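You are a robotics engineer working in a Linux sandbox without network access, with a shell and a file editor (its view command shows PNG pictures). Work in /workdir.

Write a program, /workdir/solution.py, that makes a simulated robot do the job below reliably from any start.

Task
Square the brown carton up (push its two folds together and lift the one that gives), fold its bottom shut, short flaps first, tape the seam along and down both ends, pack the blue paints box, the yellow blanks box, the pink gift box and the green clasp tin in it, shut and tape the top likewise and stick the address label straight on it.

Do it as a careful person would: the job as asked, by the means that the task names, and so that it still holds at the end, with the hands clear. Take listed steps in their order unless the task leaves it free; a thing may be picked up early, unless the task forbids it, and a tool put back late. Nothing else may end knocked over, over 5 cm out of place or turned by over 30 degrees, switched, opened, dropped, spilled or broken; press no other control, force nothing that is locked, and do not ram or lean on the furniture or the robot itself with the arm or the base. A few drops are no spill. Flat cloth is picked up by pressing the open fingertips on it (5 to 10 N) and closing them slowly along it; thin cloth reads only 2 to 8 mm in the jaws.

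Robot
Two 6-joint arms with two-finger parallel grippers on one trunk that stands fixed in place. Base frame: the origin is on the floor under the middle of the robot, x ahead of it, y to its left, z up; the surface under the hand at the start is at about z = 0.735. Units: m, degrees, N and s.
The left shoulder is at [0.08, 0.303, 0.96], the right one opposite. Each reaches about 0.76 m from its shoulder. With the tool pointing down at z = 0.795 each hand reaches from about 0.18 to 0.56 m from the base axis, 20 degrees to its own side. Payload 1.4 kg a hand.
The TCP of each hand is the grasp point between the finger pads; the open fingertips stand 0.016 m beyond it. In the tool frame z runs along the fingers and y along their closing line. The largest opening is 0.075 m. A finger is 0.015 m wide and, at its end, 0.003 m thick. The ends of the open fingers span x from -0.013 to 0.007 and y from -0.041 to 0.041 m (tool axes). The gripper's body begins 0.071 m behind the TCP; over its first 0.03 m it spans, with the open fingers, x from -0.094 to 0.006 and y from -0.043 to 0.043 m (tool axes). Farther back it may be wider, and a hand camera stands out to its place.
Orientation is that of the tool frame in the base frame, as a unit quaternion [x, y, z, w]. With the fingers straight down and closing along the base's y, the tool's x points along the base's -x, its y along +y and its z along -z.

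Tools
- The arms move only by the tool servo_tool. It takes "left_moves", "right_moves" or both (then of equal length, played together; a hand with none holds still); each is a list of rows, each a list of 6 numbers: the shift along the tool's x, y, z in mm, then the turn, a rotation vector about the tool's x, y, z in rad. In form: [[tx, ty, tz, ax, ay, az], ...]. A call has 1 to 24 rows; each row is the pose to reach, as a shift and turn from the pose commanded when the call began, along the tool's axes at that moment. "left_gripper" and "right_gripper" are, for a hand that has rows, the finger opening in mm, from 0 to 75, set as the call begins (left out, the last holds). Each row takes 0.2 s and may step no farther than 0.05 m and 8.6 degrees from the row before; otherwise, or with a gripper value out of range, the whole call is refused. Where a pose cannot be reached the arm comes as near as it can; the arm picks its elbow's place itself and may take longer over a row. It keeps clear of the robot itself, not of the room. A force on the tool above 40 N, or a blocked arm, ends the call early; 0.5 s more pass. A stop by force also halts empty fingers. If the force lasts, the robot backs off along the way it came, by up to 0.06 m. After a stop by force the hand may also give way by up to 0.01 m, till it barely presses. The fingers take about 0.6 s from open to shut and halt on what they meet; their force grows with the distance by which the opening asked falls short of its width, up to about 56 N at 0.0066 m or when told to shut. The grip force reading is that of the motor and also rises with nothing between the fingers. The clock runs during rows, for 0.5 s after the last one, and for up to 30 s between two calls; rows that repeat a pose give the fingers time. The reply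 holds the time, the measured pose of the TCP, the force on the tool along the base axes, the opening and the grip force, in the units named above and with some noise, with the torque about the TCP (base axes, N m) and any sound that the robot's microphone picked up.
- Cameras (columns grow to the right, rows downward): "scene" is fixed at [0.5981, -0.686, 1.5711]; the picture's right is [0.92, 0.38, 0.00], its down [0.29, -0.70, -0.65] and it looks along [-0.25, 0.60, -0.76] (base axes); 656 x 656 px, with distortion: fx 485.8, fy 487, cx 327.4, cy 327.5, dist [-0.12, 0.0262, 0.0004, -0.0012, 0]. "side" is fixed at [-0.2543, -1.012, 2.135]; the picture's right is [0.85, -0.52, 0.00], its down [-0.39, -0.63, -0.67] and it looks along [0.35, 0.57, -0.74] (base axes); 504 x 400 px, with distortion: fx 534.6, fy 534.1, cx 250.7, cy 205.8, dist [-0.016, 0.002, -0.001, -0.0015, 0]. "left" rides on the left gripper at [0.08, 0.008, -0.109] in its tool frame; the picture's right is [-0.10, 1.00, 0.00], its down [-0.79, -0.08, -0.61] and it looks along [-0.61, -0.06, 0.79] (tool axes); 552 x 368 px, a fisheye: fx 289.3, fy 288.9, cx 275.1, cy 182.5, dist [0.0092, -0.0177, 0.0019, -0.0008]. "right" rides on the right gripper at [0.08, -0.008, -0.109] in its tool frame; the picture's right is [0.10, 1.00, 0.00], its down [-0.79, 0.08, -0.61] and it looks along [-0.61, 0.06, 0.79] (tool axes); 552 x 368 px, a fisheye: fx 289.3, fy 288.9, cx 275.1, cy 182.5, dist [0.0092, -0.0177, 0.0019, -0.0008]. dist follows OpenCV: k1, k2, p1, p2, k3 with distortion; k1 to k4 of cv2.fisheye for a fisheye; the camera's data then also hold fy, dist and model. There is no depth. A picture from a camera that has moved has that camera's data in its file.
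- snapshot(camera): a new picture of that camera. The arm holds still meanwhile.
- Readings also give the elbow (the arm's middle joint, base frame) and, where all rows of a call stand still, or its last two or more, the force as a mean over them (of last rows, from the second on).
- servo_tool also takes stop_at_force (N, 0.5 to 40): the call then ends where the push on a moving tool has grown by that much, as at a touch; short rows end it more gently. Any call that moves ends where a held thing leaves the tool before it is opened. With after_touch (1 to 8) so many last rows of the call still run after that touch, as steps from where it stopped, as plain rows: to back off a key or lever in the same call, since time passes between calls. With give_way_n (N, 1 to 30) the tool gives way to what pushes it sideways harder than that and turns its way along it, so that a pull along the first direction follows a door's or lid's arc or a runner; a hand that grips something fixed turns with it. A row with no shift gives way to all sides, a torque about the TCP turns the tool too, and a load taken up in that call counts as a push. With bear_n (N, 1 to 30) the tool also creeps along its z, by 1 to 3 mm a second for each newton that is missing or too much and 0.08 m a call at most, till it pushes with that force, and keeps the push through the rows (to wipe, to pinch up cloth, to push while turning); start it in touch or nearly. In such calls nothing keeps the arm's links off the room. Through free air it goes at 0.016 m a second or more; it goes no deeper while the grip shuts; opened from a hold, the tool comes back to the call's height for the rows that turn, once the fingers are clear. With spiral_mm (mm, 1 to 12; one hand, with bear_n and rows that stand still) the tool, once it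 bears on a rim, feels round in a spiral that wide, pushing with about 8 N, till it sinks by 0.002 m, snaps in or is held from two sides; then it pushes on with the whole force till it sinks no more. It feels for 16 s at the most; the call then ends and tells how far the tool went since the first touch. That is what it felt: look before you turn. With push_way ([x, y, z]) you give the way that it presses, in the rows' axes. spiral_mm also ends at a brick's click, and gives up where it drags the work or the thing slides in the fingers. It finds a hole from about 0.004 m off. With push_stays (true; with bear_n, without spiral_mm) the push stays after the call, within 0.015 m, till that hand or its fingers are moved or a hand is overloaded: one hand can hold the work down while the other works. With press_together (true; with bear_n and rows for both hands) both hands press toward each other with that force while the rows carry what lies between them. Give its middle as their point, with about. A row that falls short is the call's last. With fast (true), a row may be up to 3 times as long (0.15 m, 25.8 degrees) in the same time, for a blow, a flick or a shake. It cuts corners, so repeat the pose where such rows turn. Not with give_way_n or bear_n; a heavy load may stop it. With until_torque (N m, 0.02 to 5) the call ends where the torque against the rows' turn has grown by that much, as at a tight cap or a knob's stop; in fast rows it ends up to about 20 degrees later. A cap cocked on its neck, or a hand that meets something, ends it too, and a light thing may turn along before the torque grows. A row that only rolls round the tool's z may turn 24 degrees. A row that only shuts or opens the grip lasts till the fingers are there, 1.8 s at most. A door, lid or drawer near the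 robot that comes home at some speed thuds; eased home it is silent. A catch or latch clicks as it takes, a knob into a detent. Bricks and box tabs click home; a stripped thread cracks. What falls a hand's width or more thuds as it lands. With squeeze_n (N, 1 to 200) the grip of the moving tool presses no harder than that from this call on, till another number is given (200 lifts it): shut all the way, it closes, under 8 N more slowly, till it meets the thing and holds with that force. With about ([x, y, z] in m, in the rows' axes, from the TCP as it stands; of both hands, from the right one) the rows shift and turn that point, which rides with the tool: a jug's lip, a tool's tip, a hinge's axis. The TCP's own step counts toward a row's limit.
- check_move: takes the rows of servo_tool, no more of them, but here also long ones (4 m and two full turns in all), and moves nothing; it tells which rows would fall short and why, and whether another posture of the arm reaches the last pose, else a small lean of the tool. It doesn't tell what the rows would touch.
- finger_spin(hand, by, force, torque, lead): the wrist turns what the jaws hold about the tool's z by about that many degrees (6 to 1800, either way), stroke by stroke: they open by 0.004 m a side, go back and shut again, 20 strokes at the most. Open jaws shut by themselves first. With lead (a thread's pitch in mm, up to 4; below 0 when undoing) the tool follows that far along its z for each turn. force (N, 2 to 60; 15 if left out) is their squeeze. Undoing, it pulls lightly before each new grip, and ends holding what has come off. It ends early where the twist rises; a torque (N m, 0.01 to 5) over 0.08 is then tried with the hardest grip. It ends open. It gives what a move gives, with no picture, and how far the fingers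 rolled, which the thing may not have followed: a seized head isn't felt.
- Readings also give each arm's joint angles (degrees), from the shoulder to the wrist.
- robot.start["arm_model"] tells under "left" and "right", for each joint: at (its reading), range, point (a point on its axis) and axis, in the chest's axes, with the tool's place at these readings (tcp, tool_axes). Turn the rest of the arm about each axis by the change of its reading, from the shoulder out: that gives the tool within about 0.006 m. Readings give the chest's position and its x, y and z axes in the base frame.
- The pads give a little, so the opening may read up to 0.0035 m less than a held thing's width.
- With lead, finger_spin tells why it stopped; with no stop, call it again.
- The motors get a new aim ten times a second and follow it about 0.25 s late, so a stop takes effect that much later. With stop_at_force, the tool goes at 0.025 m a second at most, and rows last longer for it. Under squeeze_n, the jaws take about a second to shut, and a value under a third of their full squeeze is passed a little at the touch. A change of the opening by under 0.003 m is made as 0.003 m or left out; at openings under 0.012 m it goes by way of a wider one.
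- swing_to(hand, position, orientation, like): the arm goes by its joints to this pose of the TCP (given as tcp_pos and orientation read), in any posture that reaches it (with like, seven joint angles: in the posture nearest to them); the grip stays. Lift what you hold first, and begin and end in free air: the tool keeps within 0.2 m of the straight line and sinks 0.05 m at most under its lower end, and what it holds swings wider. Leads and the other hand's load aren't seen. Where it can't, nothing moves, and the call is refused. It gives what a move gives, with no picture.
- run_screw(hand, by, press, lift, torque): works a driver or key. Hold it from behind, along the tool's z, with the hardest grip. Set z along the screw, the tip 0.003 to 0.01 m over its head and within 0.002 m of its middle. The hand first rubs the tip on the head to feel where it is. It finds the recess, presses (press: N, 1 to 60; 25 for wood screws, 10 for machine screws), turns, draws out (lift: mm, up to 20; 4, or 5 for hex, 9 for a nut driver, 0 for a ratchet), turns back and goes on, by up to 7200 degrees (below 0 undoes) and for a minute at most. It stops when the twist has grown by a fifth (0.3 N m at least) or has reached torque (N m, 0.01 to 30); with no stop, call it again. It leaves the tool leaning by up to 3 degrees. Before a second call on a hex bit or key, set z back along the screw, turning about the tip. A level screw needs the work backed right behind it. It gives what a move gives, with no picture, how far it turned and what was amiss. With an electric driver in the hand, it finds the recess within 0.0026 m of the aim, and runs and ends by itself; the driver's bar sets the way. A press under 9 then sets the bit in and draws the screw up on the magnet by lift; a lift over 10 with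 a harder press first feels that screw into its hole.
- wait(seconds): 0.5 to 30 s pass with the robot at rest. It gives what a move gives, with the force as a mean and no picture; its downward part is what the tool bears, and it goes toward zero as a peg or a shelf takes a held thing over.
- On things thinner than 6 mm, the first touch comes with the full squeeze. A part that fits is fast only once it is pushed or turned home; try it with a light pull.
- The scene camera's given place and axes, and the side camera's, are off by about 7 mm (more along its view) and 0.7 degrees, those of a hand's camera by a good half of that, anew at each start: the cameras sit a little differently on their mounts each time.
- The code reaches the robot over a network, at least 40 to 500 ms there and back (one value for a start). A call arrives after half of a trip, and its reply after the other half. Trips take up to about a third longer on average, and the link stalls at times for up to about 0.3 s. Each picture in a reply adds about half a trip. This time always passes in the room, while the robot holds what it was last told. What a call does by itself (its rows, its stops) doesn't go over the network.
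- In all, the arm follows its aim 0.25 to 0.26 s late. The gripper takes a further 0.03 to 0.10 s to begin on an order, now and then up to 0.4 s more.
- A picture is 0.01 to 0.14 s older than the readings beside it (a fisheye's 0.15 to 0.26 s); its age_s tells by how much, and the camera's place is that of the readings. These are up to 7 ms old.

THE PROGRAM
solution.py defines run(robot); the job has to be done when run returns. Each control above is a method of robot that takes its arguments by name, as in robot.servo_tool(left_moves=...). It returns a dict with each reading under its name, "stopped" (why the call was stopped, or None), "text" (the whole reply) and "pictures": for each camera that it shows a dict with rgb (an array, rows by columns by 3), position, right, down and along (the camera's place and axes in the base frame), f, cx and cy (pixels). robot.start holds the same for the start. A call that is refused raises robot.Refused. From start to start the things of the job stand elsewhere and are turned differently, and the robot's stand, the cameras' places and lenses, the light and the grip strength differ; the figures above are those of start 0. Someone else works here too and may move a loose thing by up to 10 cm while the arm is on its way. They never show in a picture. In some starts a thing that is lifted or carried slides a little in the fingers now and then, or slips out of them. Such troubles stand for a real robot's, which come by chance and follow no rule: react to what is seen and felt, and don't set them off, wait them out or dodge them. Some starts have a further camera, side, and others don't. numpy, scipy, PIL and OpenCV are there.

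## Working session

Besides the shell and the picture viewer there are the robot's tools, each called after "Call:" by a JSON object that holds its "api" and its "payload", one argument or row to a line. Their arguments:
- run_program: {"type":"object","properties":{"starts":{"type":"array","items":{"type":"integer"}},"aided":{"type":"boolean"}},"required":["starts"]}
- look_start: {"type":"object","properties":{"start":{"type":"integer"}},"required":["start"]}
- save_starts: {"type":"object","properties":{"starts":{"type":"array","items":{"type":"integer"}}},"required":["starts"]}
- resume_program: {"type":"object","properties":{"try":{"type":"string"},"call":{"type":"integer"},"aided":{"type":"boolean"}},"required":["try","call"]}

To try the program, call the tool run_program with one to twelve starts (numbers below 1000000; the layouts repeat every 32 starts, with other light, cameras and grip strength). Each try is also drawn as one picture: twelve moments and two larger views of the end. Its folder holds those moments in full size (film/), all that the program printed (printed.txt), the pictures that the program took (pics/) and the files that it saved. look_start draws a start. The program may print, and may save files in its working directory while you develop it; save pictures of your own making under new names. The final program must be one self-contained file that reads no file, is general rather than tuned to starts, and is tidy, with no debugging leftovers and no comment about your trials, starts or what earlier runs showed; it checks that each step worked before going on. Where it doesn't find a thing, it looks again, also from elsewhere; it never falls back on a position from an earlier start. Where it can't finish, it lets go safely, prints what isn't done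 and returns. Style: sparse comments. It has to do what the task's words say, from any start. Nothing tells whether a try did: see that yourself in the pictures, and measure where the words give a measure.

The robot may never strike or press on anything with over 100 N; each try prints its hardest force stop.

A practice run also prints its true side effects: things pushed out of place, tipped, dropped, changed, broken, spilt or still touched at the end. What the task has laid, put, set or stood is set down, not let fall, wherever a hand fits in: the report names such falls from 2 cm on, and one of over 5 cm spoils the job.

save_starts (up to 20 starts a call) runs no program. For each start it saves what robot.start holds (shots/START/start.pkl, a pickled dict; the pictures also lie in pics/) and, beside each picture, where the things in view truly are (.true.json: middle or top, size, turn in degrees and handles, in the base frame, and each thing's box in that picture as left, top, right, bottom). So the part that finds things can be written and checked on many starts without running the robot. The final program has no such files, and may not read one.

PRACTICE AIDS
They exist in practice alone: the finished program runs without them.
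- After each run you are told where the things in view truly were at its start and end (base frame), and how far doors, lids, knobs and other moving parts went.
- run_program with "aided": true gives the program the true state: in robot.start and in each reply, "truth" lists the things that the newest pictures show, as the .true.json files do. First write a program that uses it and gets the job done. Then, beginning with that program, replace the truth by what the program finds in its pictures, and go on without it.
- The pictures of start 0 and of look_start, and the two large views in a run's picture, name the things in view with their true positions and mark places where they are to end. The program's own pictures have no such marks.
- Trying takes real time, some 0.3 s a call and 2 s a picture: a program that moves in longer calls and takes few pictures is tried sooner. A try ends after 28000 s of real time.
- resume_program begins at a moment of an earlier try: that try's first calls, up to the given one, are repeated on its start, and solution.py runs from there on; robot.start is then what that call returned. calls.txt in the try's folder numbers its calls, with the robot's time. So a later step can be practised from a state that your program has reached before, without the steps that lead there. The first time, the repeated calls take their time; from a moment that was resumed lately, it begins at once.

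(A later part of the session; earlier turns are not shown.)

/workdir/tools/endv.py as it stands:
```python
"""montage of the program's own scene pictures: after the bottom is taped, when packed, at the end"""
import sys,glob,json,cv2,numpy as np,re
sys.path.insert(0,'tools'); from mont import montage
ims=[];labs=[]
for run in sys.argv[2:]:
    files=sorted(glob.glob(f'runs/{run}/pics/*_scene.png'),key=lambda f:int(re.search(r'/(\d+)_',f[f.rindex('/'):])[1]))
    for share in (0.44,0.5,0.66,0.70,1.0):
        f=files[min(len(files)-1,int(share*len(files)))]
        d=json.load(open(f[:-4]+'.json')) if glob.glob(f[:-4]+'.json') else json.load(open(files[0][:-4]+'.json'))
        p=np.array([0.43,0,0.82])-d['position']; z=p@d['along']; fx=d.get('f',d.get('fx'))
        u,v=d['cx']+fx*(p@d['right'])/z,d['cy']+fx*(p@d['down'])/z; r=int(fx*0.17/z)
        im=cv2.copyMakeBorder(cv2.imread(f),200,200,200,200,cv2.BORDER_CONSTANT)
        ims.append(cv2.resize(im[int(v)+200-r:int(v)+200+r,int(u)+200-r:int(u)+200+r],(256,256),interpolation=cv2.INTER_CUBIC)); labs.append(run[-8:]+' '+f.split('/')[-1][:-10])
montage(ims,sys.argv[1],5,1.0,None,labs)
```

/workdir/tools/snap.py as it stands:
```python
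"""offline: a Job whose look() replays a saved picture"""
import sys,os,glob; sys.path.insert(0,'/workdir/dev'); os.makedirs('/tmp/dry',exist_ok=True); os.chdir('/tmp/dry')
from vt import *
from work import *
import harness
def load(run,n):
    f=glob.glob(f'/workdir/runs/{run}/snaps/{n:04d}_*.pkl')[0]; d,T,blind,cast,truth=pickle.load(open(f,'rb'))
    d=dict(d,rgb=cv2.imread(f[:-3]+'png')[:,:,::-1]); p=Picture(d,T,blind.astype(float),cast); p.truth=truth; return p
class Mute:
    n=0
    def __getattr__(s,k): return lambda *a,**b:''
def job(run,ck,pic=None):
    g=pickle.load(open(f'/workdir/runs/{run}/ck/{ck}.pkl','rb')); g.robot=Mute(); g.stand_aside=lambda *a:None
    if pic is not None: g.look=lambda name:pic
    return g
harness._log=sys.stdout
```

View /tmp/e.png

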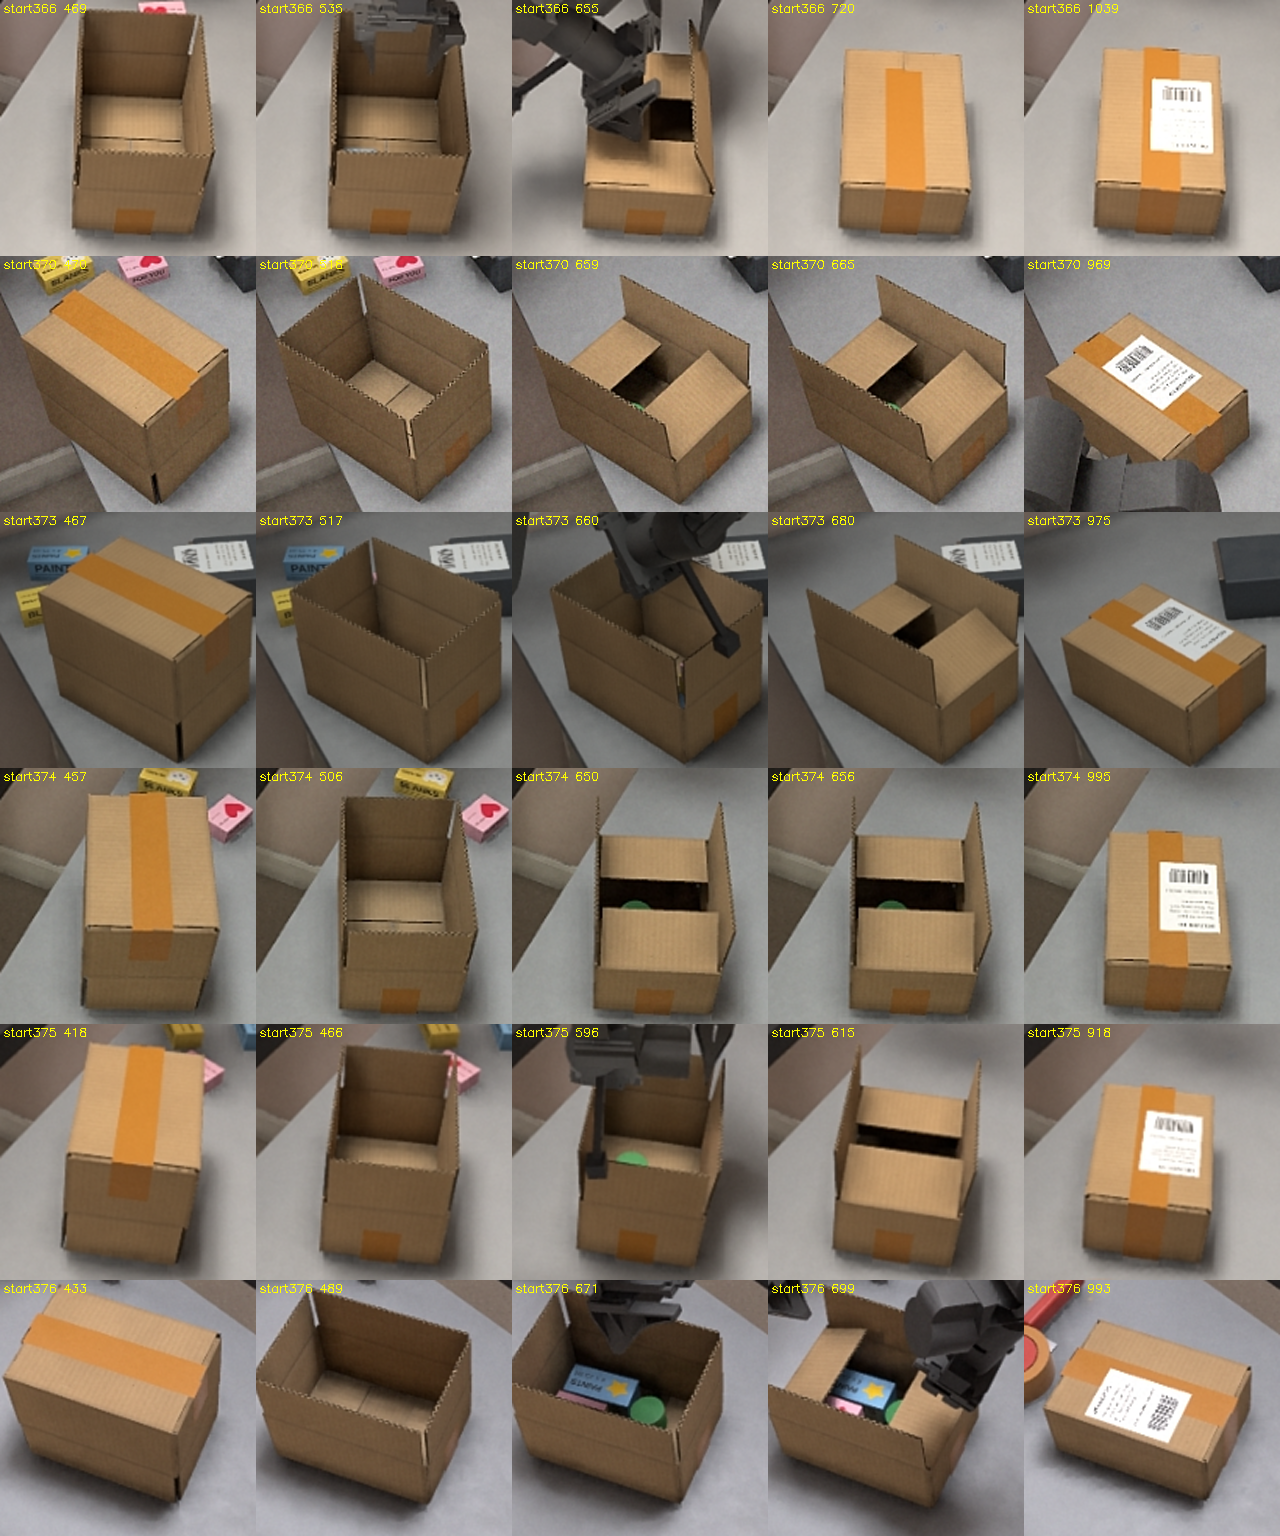

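Call:
{"api": "run_program", "payload": {
  "starts": [379,380,381,357,361,386]
}}

```text
start 379: the program ran to its end; ended at 1621 s after 949 calls; force stops 0; side effects: none; picture: runs/114_start379/film.png
truly, at the start (base frame, m): brown carton middle [0.37, 0.062, 0.737], turned 6.0 degrees; blue paints box middle [0.414, 0.364, 0.754], turned 145.0 degrees; brown carton inside top [0.375, 0.018, 0.813], turned 6.0 degrees; yellow blanks box middle [0.597, 0.316, 0.752], turned 127.0 degrees; pink gift box middle [0.306, 0.433, 0.749], turned 164.0 degrees; green clasp tin middle [0.355, -0.374, 0.752], turned 32.0 degrees; address label middle [0.552, 0.443, 0.81], turned -85.0 degrees; brown carton left bottom flap middle [0.345, -0.026, 0.743], turned to 0.0 degrees (shut 90.0, open 0.0); brown carton front bottom flap middle [0.38, -0.026, 0.737], turned to 0.0 degrees (shut 90.0, open 0.0); brown carton left wall middle [0.335, 0.058, 0.743], turned to 2.0 degrees (shut 90.0, open 0.0); brown carton left top flap middle [0.326, 0.143, 0.743], turned to 0.0 degrees (shut 90.0, open 0.0); brown carton front top flap middle [0.361, 0.15, 0.737], turned to 0.0 degrees (shut 90.0, open 0.0); brown carton back bottom flap middle [0.529, -0.01, 0.746], turned to 0.0 degrees (shut 90.0, open 0.0); red tape gun middle [0.44, -0.252, 0.764], turned 1.0 degrees; brown carton back wall middle [0.519, 0.078, 0.746], turned to 178.0 degrees (shut 90.0, open 0.0); brown carton right bottom flap middle [0.563, -0.002, 0.739], turned to -0.0 degrees (shut 90.0, open 0.0)
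truly, at the end (base frame, m): brown carton middle [0.356, -0.027, 0.787], turned 113.0 degrees; address label middle [0.449, 0.007, 0.84], turned -158.0 degrees; brown carton front top flap middle [0.391, -0.013, 0.838], turned to 90.0 degrees (shut 90.0, open 0.0); brown carton back top flap middle [0.464, 0.014, 0.838], turned to 90.2 degrees (shut 90.0, open 0.0); brown carton back wall middle [0.499, 0.029, 0.787], turned to 88.7 degrees (shut 90.0, open 0.0); label feeder middle [0.578, 0.445, 0.772], turned -85.0 degrees
truly, parts that move: brown carton left bottom flap turns from 90 (shut) to 0 (open) degrees: 0 at the start, 0 to 172 on the way, 89.7 at the end; brown carton front bottom flap turns from 90 (shut) to 0 (open) degrees: 0 at the start, -8.4 to 90.4 on the way, 90 at the end; brown carton left wall turns from 90 (shut) to 0 (open) degrees: 2 at the start, 2 to 135 on the way, 91.3 at the end; brown carton left top flap turns from 90 (shut) to 0 (open) degrees: 0 at the start, 0 to 172 on the way, 91.9 at the end; brown carton front top flap turns from 90 (shut) to 0 (open) degrees: 0 at the start, -15.1 to 90.3 on the way, 90 at the end; brown carton back bottom flap turns from 90 (shut) to 0 (open) degrees: 0 at the start, -15.3 to 90.5 on the way, 90 at the end; brown carton back wall turns from 90 (shut) to 0 (open) degrees: 178 at the start, 45 to 178 on the way, 88.7 at the end; brown carton right bottom flap turns from 90 (shut) to 0 (open) degrees: -0 at the start, -0.1 to 171.2 on the way, 89.7 at the end
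The carton is packed, sealed and labelled.

start 380: the program ran to its end; ended at 789 s after 503 calls; force stops 0; side effects: none; picture: runs/114_start380/film.png
truly, at the start (base frame, m): brown carton middle [0.374, 0.016, 0.737], turned -90.0 degrees; blue paints box middle [0.326, 0.43, 0.754], turned -22.0 degrees; brown carton inside top [0.329, 0.016, 0.813], turned -90.0 degrees; yellow blanks box middle [0.269, 0.294, 0.752], turned 138.0 degrees; pink gift box middle [0.398, 0.299, 0.749], turned 50.0 degrees; green clasp tin middle [0.412, -0.435, 0.752], turned -178.0 degrees; address label middle [0.563, 0.319, 0.81], turned -57.0 degrees; brown carton front bottom flap middle [0.285, 0.016, 0.737], turned to 0.0 degrees (shut 90.0, open 0.0); brown carton left bottom flap middle [0.289, 0.052, 0.743], turned to 0.0 degrees (shut 90.0, open 0.0); brown carton back bottom flap middle [0.284, -0.133, 0.746], turned to 0.0 degrees (shut 90.0, open 0.0); brown carton left wall middle [0.374, 0.051, 0.743], turned to 2.0 degrees (shut 90.0, open 0.0); brown carton back wall middle [0.373, -0.134, 0.746], turned to 178.0 degrees (shut 90.0, open 0.0); brown carton right bottom flap middle [0.288, -0.169, 0.739], turned to -0.0 degrees (shut 90.0, open 0.0); brown carton right wall middle [0.373, -0.169, 0.739], turned to 2.0 degrees (shut 90.0, open 0.0); brown carton left top flap middle [0.459, 0.05, 0.743], turned to 0.0 degrees (shut 90.0, open 0.0); brown carton front top flap middle [0.463, 0.015, 0.737], turned to 0.0 degrees (shut 90.0, open 0.0)
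truly, at the end (base frame, m): brown carton middle [0.393, -0.087, 0.861], turned -76.0 degrees; blue paints box middle [0.325, 0.428, 0.754], turned -23.0 degrees; brown carton inside top [0.467, -0.069, 0.906], turned -76.0 degrees; yellow blanks box middle [0.269, 0.294, 0.752], turned 138.0 degrees; pink gift box middle [0.398, 0.299, 0.749], turned 50.0 degrees; green clasp tin middle [0.412, -0.435, 0.752], turned -178.0 degrees; address label middle [0.563, 0.319, 0.81], turned -57.0 degrees; brown carton right wall middle [0.493, -0.178, 0.861], turned to 90.2 degrees (shut 90.0, open 0.0); brown carton right bottom flap middle [0.484, -0.141, 0.906], turned to 94.0 degrees (shut 90.0, open 0.0); brown carton front bottom flap middle [0.43, -0.078, 0.912], turned to 90.3 degrees (shut 90.0, open 0.0); brown carton right top flap middle [0.493, -0.177, 0.777], turned to 0.5 degrees (shut 90.0, open 0.0); red tape gun middle [0.517, -0.236, 0.764], turned 5.0 degrees; label feeder middle [0.585, 0.334, 0.772], turned -57.0 degrees; brown carton front top flap middle [0.393, -0.087, 0.773], turned to 1.0 degrees (shut 90.0, open 0.0)
truly, parts that move: brown carton front bottom flap turns from 90 (shut) to 0 (open) degrees: 0 at the start, -7.3 to 90.5 on the way, 90.3 at the end; brown carton left bottom flap turns from 90 (shut) to 0 (open) degrees: 0 at the start, 0 to 172 on the way, 94.6 at the end; brown carton back bottom flap turns from 90 (shut) to 0 (open) degrees: 0 at the start, -15.4 to 90.6 on the way, 90.6 at the end; brown carton left wall turns from 90 (shut) to 0 (open) degrees: 2 at the start, 2 to 135 on the way, 90.2 at the end; brown carton back wall turns from 90 (shut) to 0 (open) degrees: 178 at the start, 45 to 178 on the way, 89.8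 at the end; brown carton right bottom flap turns from 90 (shut) to 0 (open) degrees: -0 at the start, -0 to 172 on the way, 94 at the end; brown carton right wall turns from 90 (shut) to 0 (open) degrees: 2 at the start, 2 to 135 on the way, 90.2 at the end; brown carton left top flap turns from 90 (shut) to 0 (open) degrees: 0 at the start, 0 to 1.2 on the way, 0.8 at the end
Stopped because the blue paints box does not go in. Not done: packing; shutting and taping the top; putting the tape gun back; labelling.

start 381: the program ran to its end; ended at 1440 s after 909 calls; force stops 0; side effects: none; picture: runs/114_start381/film.png
truly, at the start (base frame, m): brown carton middle [0.362, 0.148, 0.737], turned -81.0 degrees; blue paints box middle [0.48, 0.351, 0.754], turned -178.0 degrees; brown carton inside top [0.318, 0.141, 0.813], turned -81.0 degrees; yellow blanks box middle [0.367, 0.346, 0.752], turned 71.0 degrees; pink gift box middle [0.398, 0.466, 0.749], turned -83.0 degrees; green clasp tin middle [0.444, -0.286, 0.752], turned -101.0 degrees; address label middle [0.597, 0.421, 0.81], turned -86.0 degrees; brown carton back bottom flap middle [0.299, -0.014, 0.746], turned to 0.0 degrees (shut 90.0, open 0.0); brown carton right bottom flap middle [0.308, -0.048, 0.739], turned to -0.0 degrees (shut 90.0, open 0.0); brown carton back wall middle [0.387, 0.0, 0.746], turned to 178.0 degrees (shut 90.0, open 0.0); brown carton front bottom flap middle [0.274, 0.134, 0.737], turned to 0.0 degrees (shut 90.0, open 0.0); brown carton right wall middle [0.392, -0.035, 0.739], turned to 2.0 degrees (shut 90.0, open 0.0); brown carton left bottom flap middle [0.273, 0.169, 0.743], turned to 0.0 degrees (shut 90.0, open 0.0); brown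 carton left wall middle [0.356, 0.183, 0.743], turned to 2.0 degrees (shut 90.0, open 0.0); brown carton back top flap middle [0.474, 0.015, 0.746], turned to 0.0 degrees (shut 90.0, open 0.0); brown carton right top flap middle [0.476, -0.02, 0.739], turned to -0.0 degrees (shut 90.0, open 0.0)
truly, at the end (base frame, m): brown carton middle [0.361, -0.026, 0.787], turned 111.0 degrees; address label middle [0.454, 0.014, 0.84], turned -160.0 degrees; brown carton front top flap middle [0.397, -0.012, 0.838], turned to 90.1 degrees (shut 90.0, open 0.0); brown carton back top flap middle [0.469, 0.015, 0.838], turned to 90.2 degrees (shut 90.0, open 0.0); brown carton back wall middle [0.505, 0.029, 0.787], turned to 89.6 degrees (shut 90.0, open 0.0)
truly, parts that move: brown carton back bottom flap turns from 90 (shut) to 0 (open) degrees: 0 at the start, -16 to 90.5 on the way, 90 at the end; brown carton right bottom flap turns from 90 (shut) to 0 (open) degrees: -0 at the start, -0 to 172 on the way, 89.7 at the end; brown carton back wall turns from 90 (shut) to 0 (open) degrees: 178 at the start, 45 to 178 on the way, 89.6 at the end; brown carton front bottom flap turns from 90 (shut) to 0 (open) degrees: 0 at the start, -7.3 to 90.4 on the way, 90 at the end; brown carton right wall turns from 90 (shut) to 0 (open) degrees: 2 at the start, 2 to 135 on the way, 90.4 at the end; brown carton left bottom flap turns from 90 (shut) to 0 (open) degrees: 0 at the start, 0 to 172 on the way, 89.7 at the end; brown carton left wall turns from 90 (shut) to 0 (open) degrees: 2 at the start, 2 to 135 on the way, 90.4 at the end; brown carton back top flap turns from 90 (shut) to 0 (open) degrees: 0 at the start, -15 to 90.4 on the way, 90.2 at the end
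The carton is packed, sealed and labelled.

start 357: the program ran to its end; ended at 1468 s after 915 calls; force stops 0; side effects: none; picture: runs/114_start357/film.png
truly, at the start (base frame, m): brown carton middle [0.39, -0.026, 0.737], turned -63.0 degrees; blue paints box middle [0.416, 0.391, 0.754], turned -98.0 degrees; brown carton inside top [0.35, -0.046, 0.813], turned -63.0 degrees; yellow blanks box middle [0.274, 0.345, 0.752], turned -63.0 degrees; pink gift box middle [0.387, 0.171, 0.749], turned 169.0 degrees; green clasp tin middle [0.338, -0.509, 0.752], turned 127.0 degrees; address label middle [0.533, 0.211, 0.81], turned -83.0 degrees; brown carton front bottom flap middle [0.311, -0.066, 0.737], turned to 0.0 degrees (shut 90.0, open 0.0); brown carton left bottom flap middle [0.298, -0.033, 0.743], turned to 0.0 degrees (shut 90.0, open 0.0); brown carton back bottom flap middle [0.38, -0.2, 0.746], turned to 0.0 degrees (shut 90.0, open 0.0); brown carton left wall middle [0.374, 0.005, 0.743], turned to 2.0 degrees (shut 90.0, open 0.0); brown carton back wall middle [0.459, -0.159, 0.746], turned to 178.0 degrees (shut 90.0, open 0.0); brown carton right bottom flap middle [0.399, -0.229, 0.739], turned to -0.0 degrees (shut 90.0, open 0.0); brown carton left top flap middle [0.449, 0.044, 0.743], turned to 0.0 degrees (shut 90.0, open 0.0); brown carton front top flap middle [0.469, 0.015, 0.737], turned to 0.0 degrees (shut 90.0, open 0.0); brown carton back top flap middle [0.538, -0.118, 0.746], turned to 0.0 degrees (shut 90.0, open 0.0)
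truly, at the end (base frame, m): brown carton middle [0.366, -0.025, 0.787], turned 114.0 degrees; address label middle [0.461, 0.013, 0.84], turned -159.0 degrees; brown carton right top flap middle [0.406, 0.073, 0.834], turned to 89.9 degrees (shut 90.0, open 0.0); brown carton right wall middle [0.391, 0.108, 0.787], turned to 90.1 degrees (shut 90.0, open 0.0); brown carton front top flap middle [0.401, -0.01, 0.838], turned to 90.2 degrees (shut 90.0, open 0.0); brown carton back top flap middle [0.472, 0.021, 0.838], turned to 90.2 degrees (shut 90.0, open 0.0); label feeder middle [0.559, 0.215, 0.772], turned -83.0 degrees; red tape gun middle [0.462, -0.338, 0.764], turned -3.0 degrees; brown carton back wall middle [0.507, 0.036, 0.787], turned to 89.9 degrees (shut 90.0, open 0.0)
truly, parts that move: brown carton front bottom flap turns from 90 (shut) to 0 (open) degrees: 0 at the start, -7.4 to 90.4 on the way, 90 at the end; brown carton left bottom flap turns from 90 (shut) to 0 (open) degrees: 0 at the start, 0 to 171 on the way, 89.7 at the end; brown carton back bottom flap turns from 90 (shut) to 0 (open) degrees: 0 at the start, -16.2 to 90.5 on the way, 90 at the end; brown carton left wall turns from 90 (shut) to 0 (open) degrees: 2 at the start, 2 to 135 on the way, 90.1 at the end; brown carton back wall turns from 90 (shut) to 0 (open) degrees: 178 at the start, 45 to 178 on the way, 89.9 at the end; brown carton right bottom flap turns from 90 (shut) to 0 (open) degrees: -0 at the start, -0.4 to 172 on the way, 89.7 at the end; brown carton left top flap turns from 90 (shut) to 0 (open) degrees: 0 at the start, 0 to 172 on the way, 91.7 at the end; brown carton front top flap turns from 90 (shut) to 0 (open) degrees: 0 at the start, -15.6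 to 90.3 on the way, 90.2 at the end
The carton is packed, sealed and labelled.

start 361: the program ran to its end; ended at 1408 s after 944 calls; force stops 0; side effects: none; picture: runs/114_start361/film.png
truly, at the start (base frame, m): brown carton middle [0.409, 0.13, 0.737], turned -98.0 degrees; blue paints box middle [0.411, 0.397, 0.754], turned 154.0 degrees; brown carton inside top [0.364, 0.136, 0.813], turned -98.0 degrees; yellow blanks box middle [0.3, 0.392, 0.752], turned -117.0 degrees; pink gift box middle [0.281, 0.281, 0.749], turned 51.0 degrees; green clasp tin middle [0.296, -0.416, 0.752], turned 100.0 degrees; address label middle [0.606, 0.353, 0.81], turned -89.0 degrees; brown carton back bottom flap middle [0.301, -0.007, 0.746], turned to 0.0 degrees (shut 90.0, open 0.0); brown carton right bottom flap middle [0.3, -0.042, 0.739], turned to -0.0 degrees (shut 90.0, open 0.0); brown carton back wall middle [0.389, -0.019, 0.746], turned to 178.0 degrees (shut 90.0, open 0.0); brown carton right wall middle [0.384, -0.054, 0.739], turned to 2.0 degrees (shut 90.0, open 0.0); brown carton front bottom flap middle [0.321, 0.141, 0.737], turned to 0.0 degrees (shut 90.0, open 0.0); brown carton left bottom flap middle [0.329, 0.176, 0.743], turned to 0.0 degrees (shut 90.0, open 0.0); brown carton left wall middle [0.413, 0.164, 0.743], turned to 2.0 degrees (shut 90.0, open 0.0); brown carton back top flap middle [0.477, -0.031, 0.746], turned to 0.0 degrees (shut 90.0, open 0.0); brown carton front top flap middle [0.497, 0.118, 0.737], turned to 0.0 degrees (shut 90.0, open 0.0)
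truly, at the end (base frame, m): brown carton middle [0.354, -0.027, 0.787], turned 113.0 degrees; address label middle [0.451, 0.011, 0.84], turned -158.0 degrees; brown carton right top flap middle [0.396, 0.069, 0.834], turned to 90.0 degrees (shut 90.0, open 0.0); brown carton right wall middle [0.382, 0.105, 0.787], turned to 90.7 degrees (shut 90.0, open 0.0); brown carton front top flap middle [0.389, -0.012, 0.838], turned to 90.2 degrees (shut 90.0, open 0.0); brown carton back top flap middle [0.461, 0.016, 0.838], turned to 90.3 degrees (shut 90.0, open 0.0); brown carton back wall middle [0.496, 0.03, 0.787], turned to 89.3 degrees (shut 90.0, open 0.0)
truly, parts that move: brown carton back bottom flap turns from 90 (shut) to 0 (open) degrees: 0 at the start, -15.9 to 90.5 on the way, 90 at the end; brown carton right bottom flap turns from 90 (shut) to 0 (open) degrees: -0 at the start, -0 to 172 on the way, 89.7 at the end; brown carton back wall turns from 90 (shut) to 0 (open) degrees: 178 at the start, 45 to 178 on the way, 89.3 at the end; brown carton right wall turns from 90 (shut) to 0 (open) degrees: 2 at the start, 2 to 135 on the way, 90.7 at the end; brown carton front bottom flap turns from 90 (shut) to 0 (open) degrees: 0 at the start, -7 to 90.4 on the way, 90 at the end; brown carton left bottom flap turns from 90 (shut) to 0 (open) degrees: 0 at the start, 0 to 172 on the way, 89.7 at the end; brown carton left wall turns from 90 (shut) to 0 (open) degrees: 2 at the start, 2 to 135 on the way, 90.7 at the end; brown carton back top flap turns from 90 (shut) to 0 (open) degrees: 0 at the start, -16.5 to 90.4 on the way, 90.3 at the end
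The carton is packed, sealed and labelled.

start 386: the program ran to its end; ended at 1463 s after 891 calls; force stops 0; side effects: none; picture: runs/114_start386/film.png
truly, at the start (base frame, m): brown carton middle [0.438, 0.128, 0.737], turned -79.0 degrees; blue paints box middle [0.477, 0.289, 0.754], turned 2.0 degrees; brown carton inside top [0.394, 0.12, 0.813], turned -79.0 degrees; yellow blanks box middle [0.351, 0.314, 0.752], turned 33.0 degrees; pink gift box middle [0.495, 0.42, 0.749], turned 23.0 degrees; green clasp tin middle [0.333, -0.434, 0.752], turned -71.0 degrees; address label middle [0.596, 0.354, 0.81], turned -83.0 degrees; brown carton back bottom flap middle [0.379, -0.035, 0.746], turned to 0.0 degrees (shut 90.0, open 0.0); brown carton right bottom flap middle [0.389, -0.069, 0.739], turned to -0.0 degrees (shut 90.0, open 0.0); brown carton front bottom flap middle [0.35, 0.112, 0.737], turned to 0.0 degrees (shut 90.0, open 0.0); brown carton left bottom flap middle [0.348, 0.147, 0.743], turned to 0.0 degrees (shut 90.0, open 0.0); brown carton back wall middle [0.466, -0.019, 0.746], turned to 178.0 degrees (shut 90.0, open 0.0); brown carton right wall middle [0.472, -0.053, 0.739], turned to 2.0 degrees (shut 90.0, open 0.0); brown carton left wall middle [0.431, 0.163, 0.743], turned to 2.0 degrees (shut 90.0, open 0.0); brown carton left top flap middle [0.514, 0.179, 0.743], turned to 0.0 degrees (shut 90.0, open 0.0); label feeder middle [0.622, 0.357, 0.772], turned -83.0 degrees
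truly, at the end (base frame, m): brown carton middle [0.364, -0.029, 0.787], turned 112.0 degrees; address label middle [0.463, 0.007, 0.84], turned -158.0 degrees; brown carton right top flap middle [0.407, 0.066, 0.834], turned to 89.9 degrees (shut 90.0, open 0.0); brown carton front top flap middle [0.399, -0.015, 0.838], turned to 89.8 degrees (shut 90.0, open 0.0); brown carton back top flap middle [0.472, 0.011, 0.838], turned to 90.2 degrees (shut 90.0, open 0.0); red tape gun middle [0.472, -0.268, 0.764], turned 16.0 degrees; brown carton back wall middle [0.507, 0.026, 0.787], turned to 88.5 degrees (shut 90.0, open 0.0); label feeder middle [0.622, 0.357, 0.772], turned -83.0 degrees
truly, parts that move: brown carton back bottom flap turns from 90 (shut) to 0 (open) degrees: 0 at the start, -15.6 to 90.4 on the way, 90 at the end; brown carton right bottom flap turns from 90 (shut) to 0 (open) degrees: -0 at the start, -0 to 172 on the way, 89.7 at the end; brown carton front bottom flap turns from 90 (shut) to 0 (open) degrees: 0 at the start, -9.9 to 90.4 on the way, 90 at the end; brown carton left bottom flap turns from 90 (shut) to 0 (open) degrees: 0 at the start, 0 to 169.2 on the way, 89.7 at the end; brown carton back wall turns from 90 (shut) to 0 (open) degrees: 178 at the start, 45 to 178 on the way, 88.5 at the end; brown carton right wall turns from 90 (shut) to 0 (open) degrees: 2 at the start, 2 to 135 on the way, 91.5 at the end; brown carton left wall turns from 90 (shut) to 0 (open) degrees: 2 at the start, 2 to 135 on the way, 91.5 at the end; brown carton left top flap turns from 90 (shut) to 0 (open) degrees: 0 at the start, 0 to 172 on the way, 91.6 at the end
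The carton is packed, sealed and labelled.
```

```bash
cd /workdir; export OMP_NUM_THREADS=1; ls runs/114_start380/pics/*.png | xargs -n1 basename | sed 's/.png//' | sort -n | awk -F_ '$1>370' | tr '\n' ' '; python3 tools/endv.py /tmp/e.png 114_start379 114_start381 114_start357 114_start361 114_start386; python3 tools/corner.py 114_start379 114_start381 114_start357 114_start361 114_start386 | grep -v "^  tape " | cut -c1-125 | paste - - ; python3 tools/seq.py /tmp/s.png 114_start380 scene 380 540 5 15
```

```text
372_right 406_right 410_scene 411_side 412_scene 413_side 414_scene 415_side 430_scene 431_side 432_scene 433_side 434_scene 435_side 438_left 446_scene 447_side 458_scene 459_side 470_scene 471_side 481_scene 482_side 493_scene 494_side 516_left 519_right 537_right 379 335 0.127 0.96  28  27  27  29  35  32  25 (0.66) |  27  37  49  53  53  53  52  52  51  51 (0.73)	   taped True
379 449 0.127 0.94  33  33  29  30  36  40  29 (0.66) |  30  35  46  52  54  54  51  50  49  50 (0.74)	   taped True
379 773 0.053 0.95  27  28  29  30  36  31  21 (0.62) |  25  30  43  47  48  49  48  47  48  48 (0.77)	   taped True
379 890 0.053 0.89  30  29  28  30  35  36  28 (0.62) |  29  30  41  47  49  49  47  46  46  46 (0.77)	   taped True
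381 335 0.127 0.69  21  22  21  22  29  26  20 (0.58) |  20  22  31  31  31  30  30  30  31  31 (0.80)	   taped True
381 448 0.127 0.67  22  22  22  26  36  33  17 (0.57) |  21  24  28  28  31  29  27  27  28  29 (0.81)	   taped True
381 743 0.053 0.63  19  19  18  23  27  22  16 (0.53) |  14   9  19  23  23  22  22  23  24  24 (0.84)	   taped True
381 853 0.053 0.61  19  19  20  23  29  24  14 (0.53) |  14  11  20  23  22  21  22  22  22  23 (0.84)	   taped True
357 334 0.127 0.88  13  12  12  12  21  34  39 (0.39) |  47  56  65  68  68  66  65  64  64  66 (0.63)	   taped True
357 444 0.127 0.95  16  18  17  17  24  35  35 (0.43) |  42  54  61  68  68  66  65  65  64  63 (0.63)	   taped True
357 742 0.053 0.93  14  14  14  14  19  28  30 (0.38) |  39  49  56  65  66  64  65  66  65  64 (0.67)	   taped True
357 858 0.053 0.85  17  18  18  20  27  30  35 (0.41) |  46  53  62  66  64  61  63  64  63  62 (0.68)	   taped True
361 324 0.127 0.66  46  48  48  48  48  51  54 (-0.50) |  55  51  49  47  47  46  45  45  46  46 (0.79)	   taped True
361 440 0.127 0.68  46  46  46  47  48  52  56 (-0.53) |  56  53  49  47  46  45  45  45  44  44 (0.78)	   taped True
361 775 0.053 0.56  39  39  40  40  42  44  46 (-0.48) |  46  44  41  39  38  37  36  37  37  37 (0.81)	   taped True
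361 888 0.053 0.54  38  39  39  40  41  42  43 (-0.49) |  43  42  40  39  38  37  37  37  37  36 (0.81)	   taped True
386 314 0.127 0.84  21  20  18  20  26  26  17 (0.53) |  18  23  33  38  38  38  37  37  36  37 (0.84)	   taped True
386 432 0.127 0.83  20  20  19  21  29  29  20 (0.54) |  16  22  31  37  38  38  37  37  37  37 (0.84)	   taped True
386 713 0.053 0.81  19  19  20  22  25  22  14 (0.51) |  16  22  28  33  33  35  34  33  34  34 (0.86)	   taped True
386 830 0.053 0.78  20  20  21  21  26  25  17 (0.51) |  16  20  26  32  33  36  35  34  34  33 (0.85)	   taped True
```

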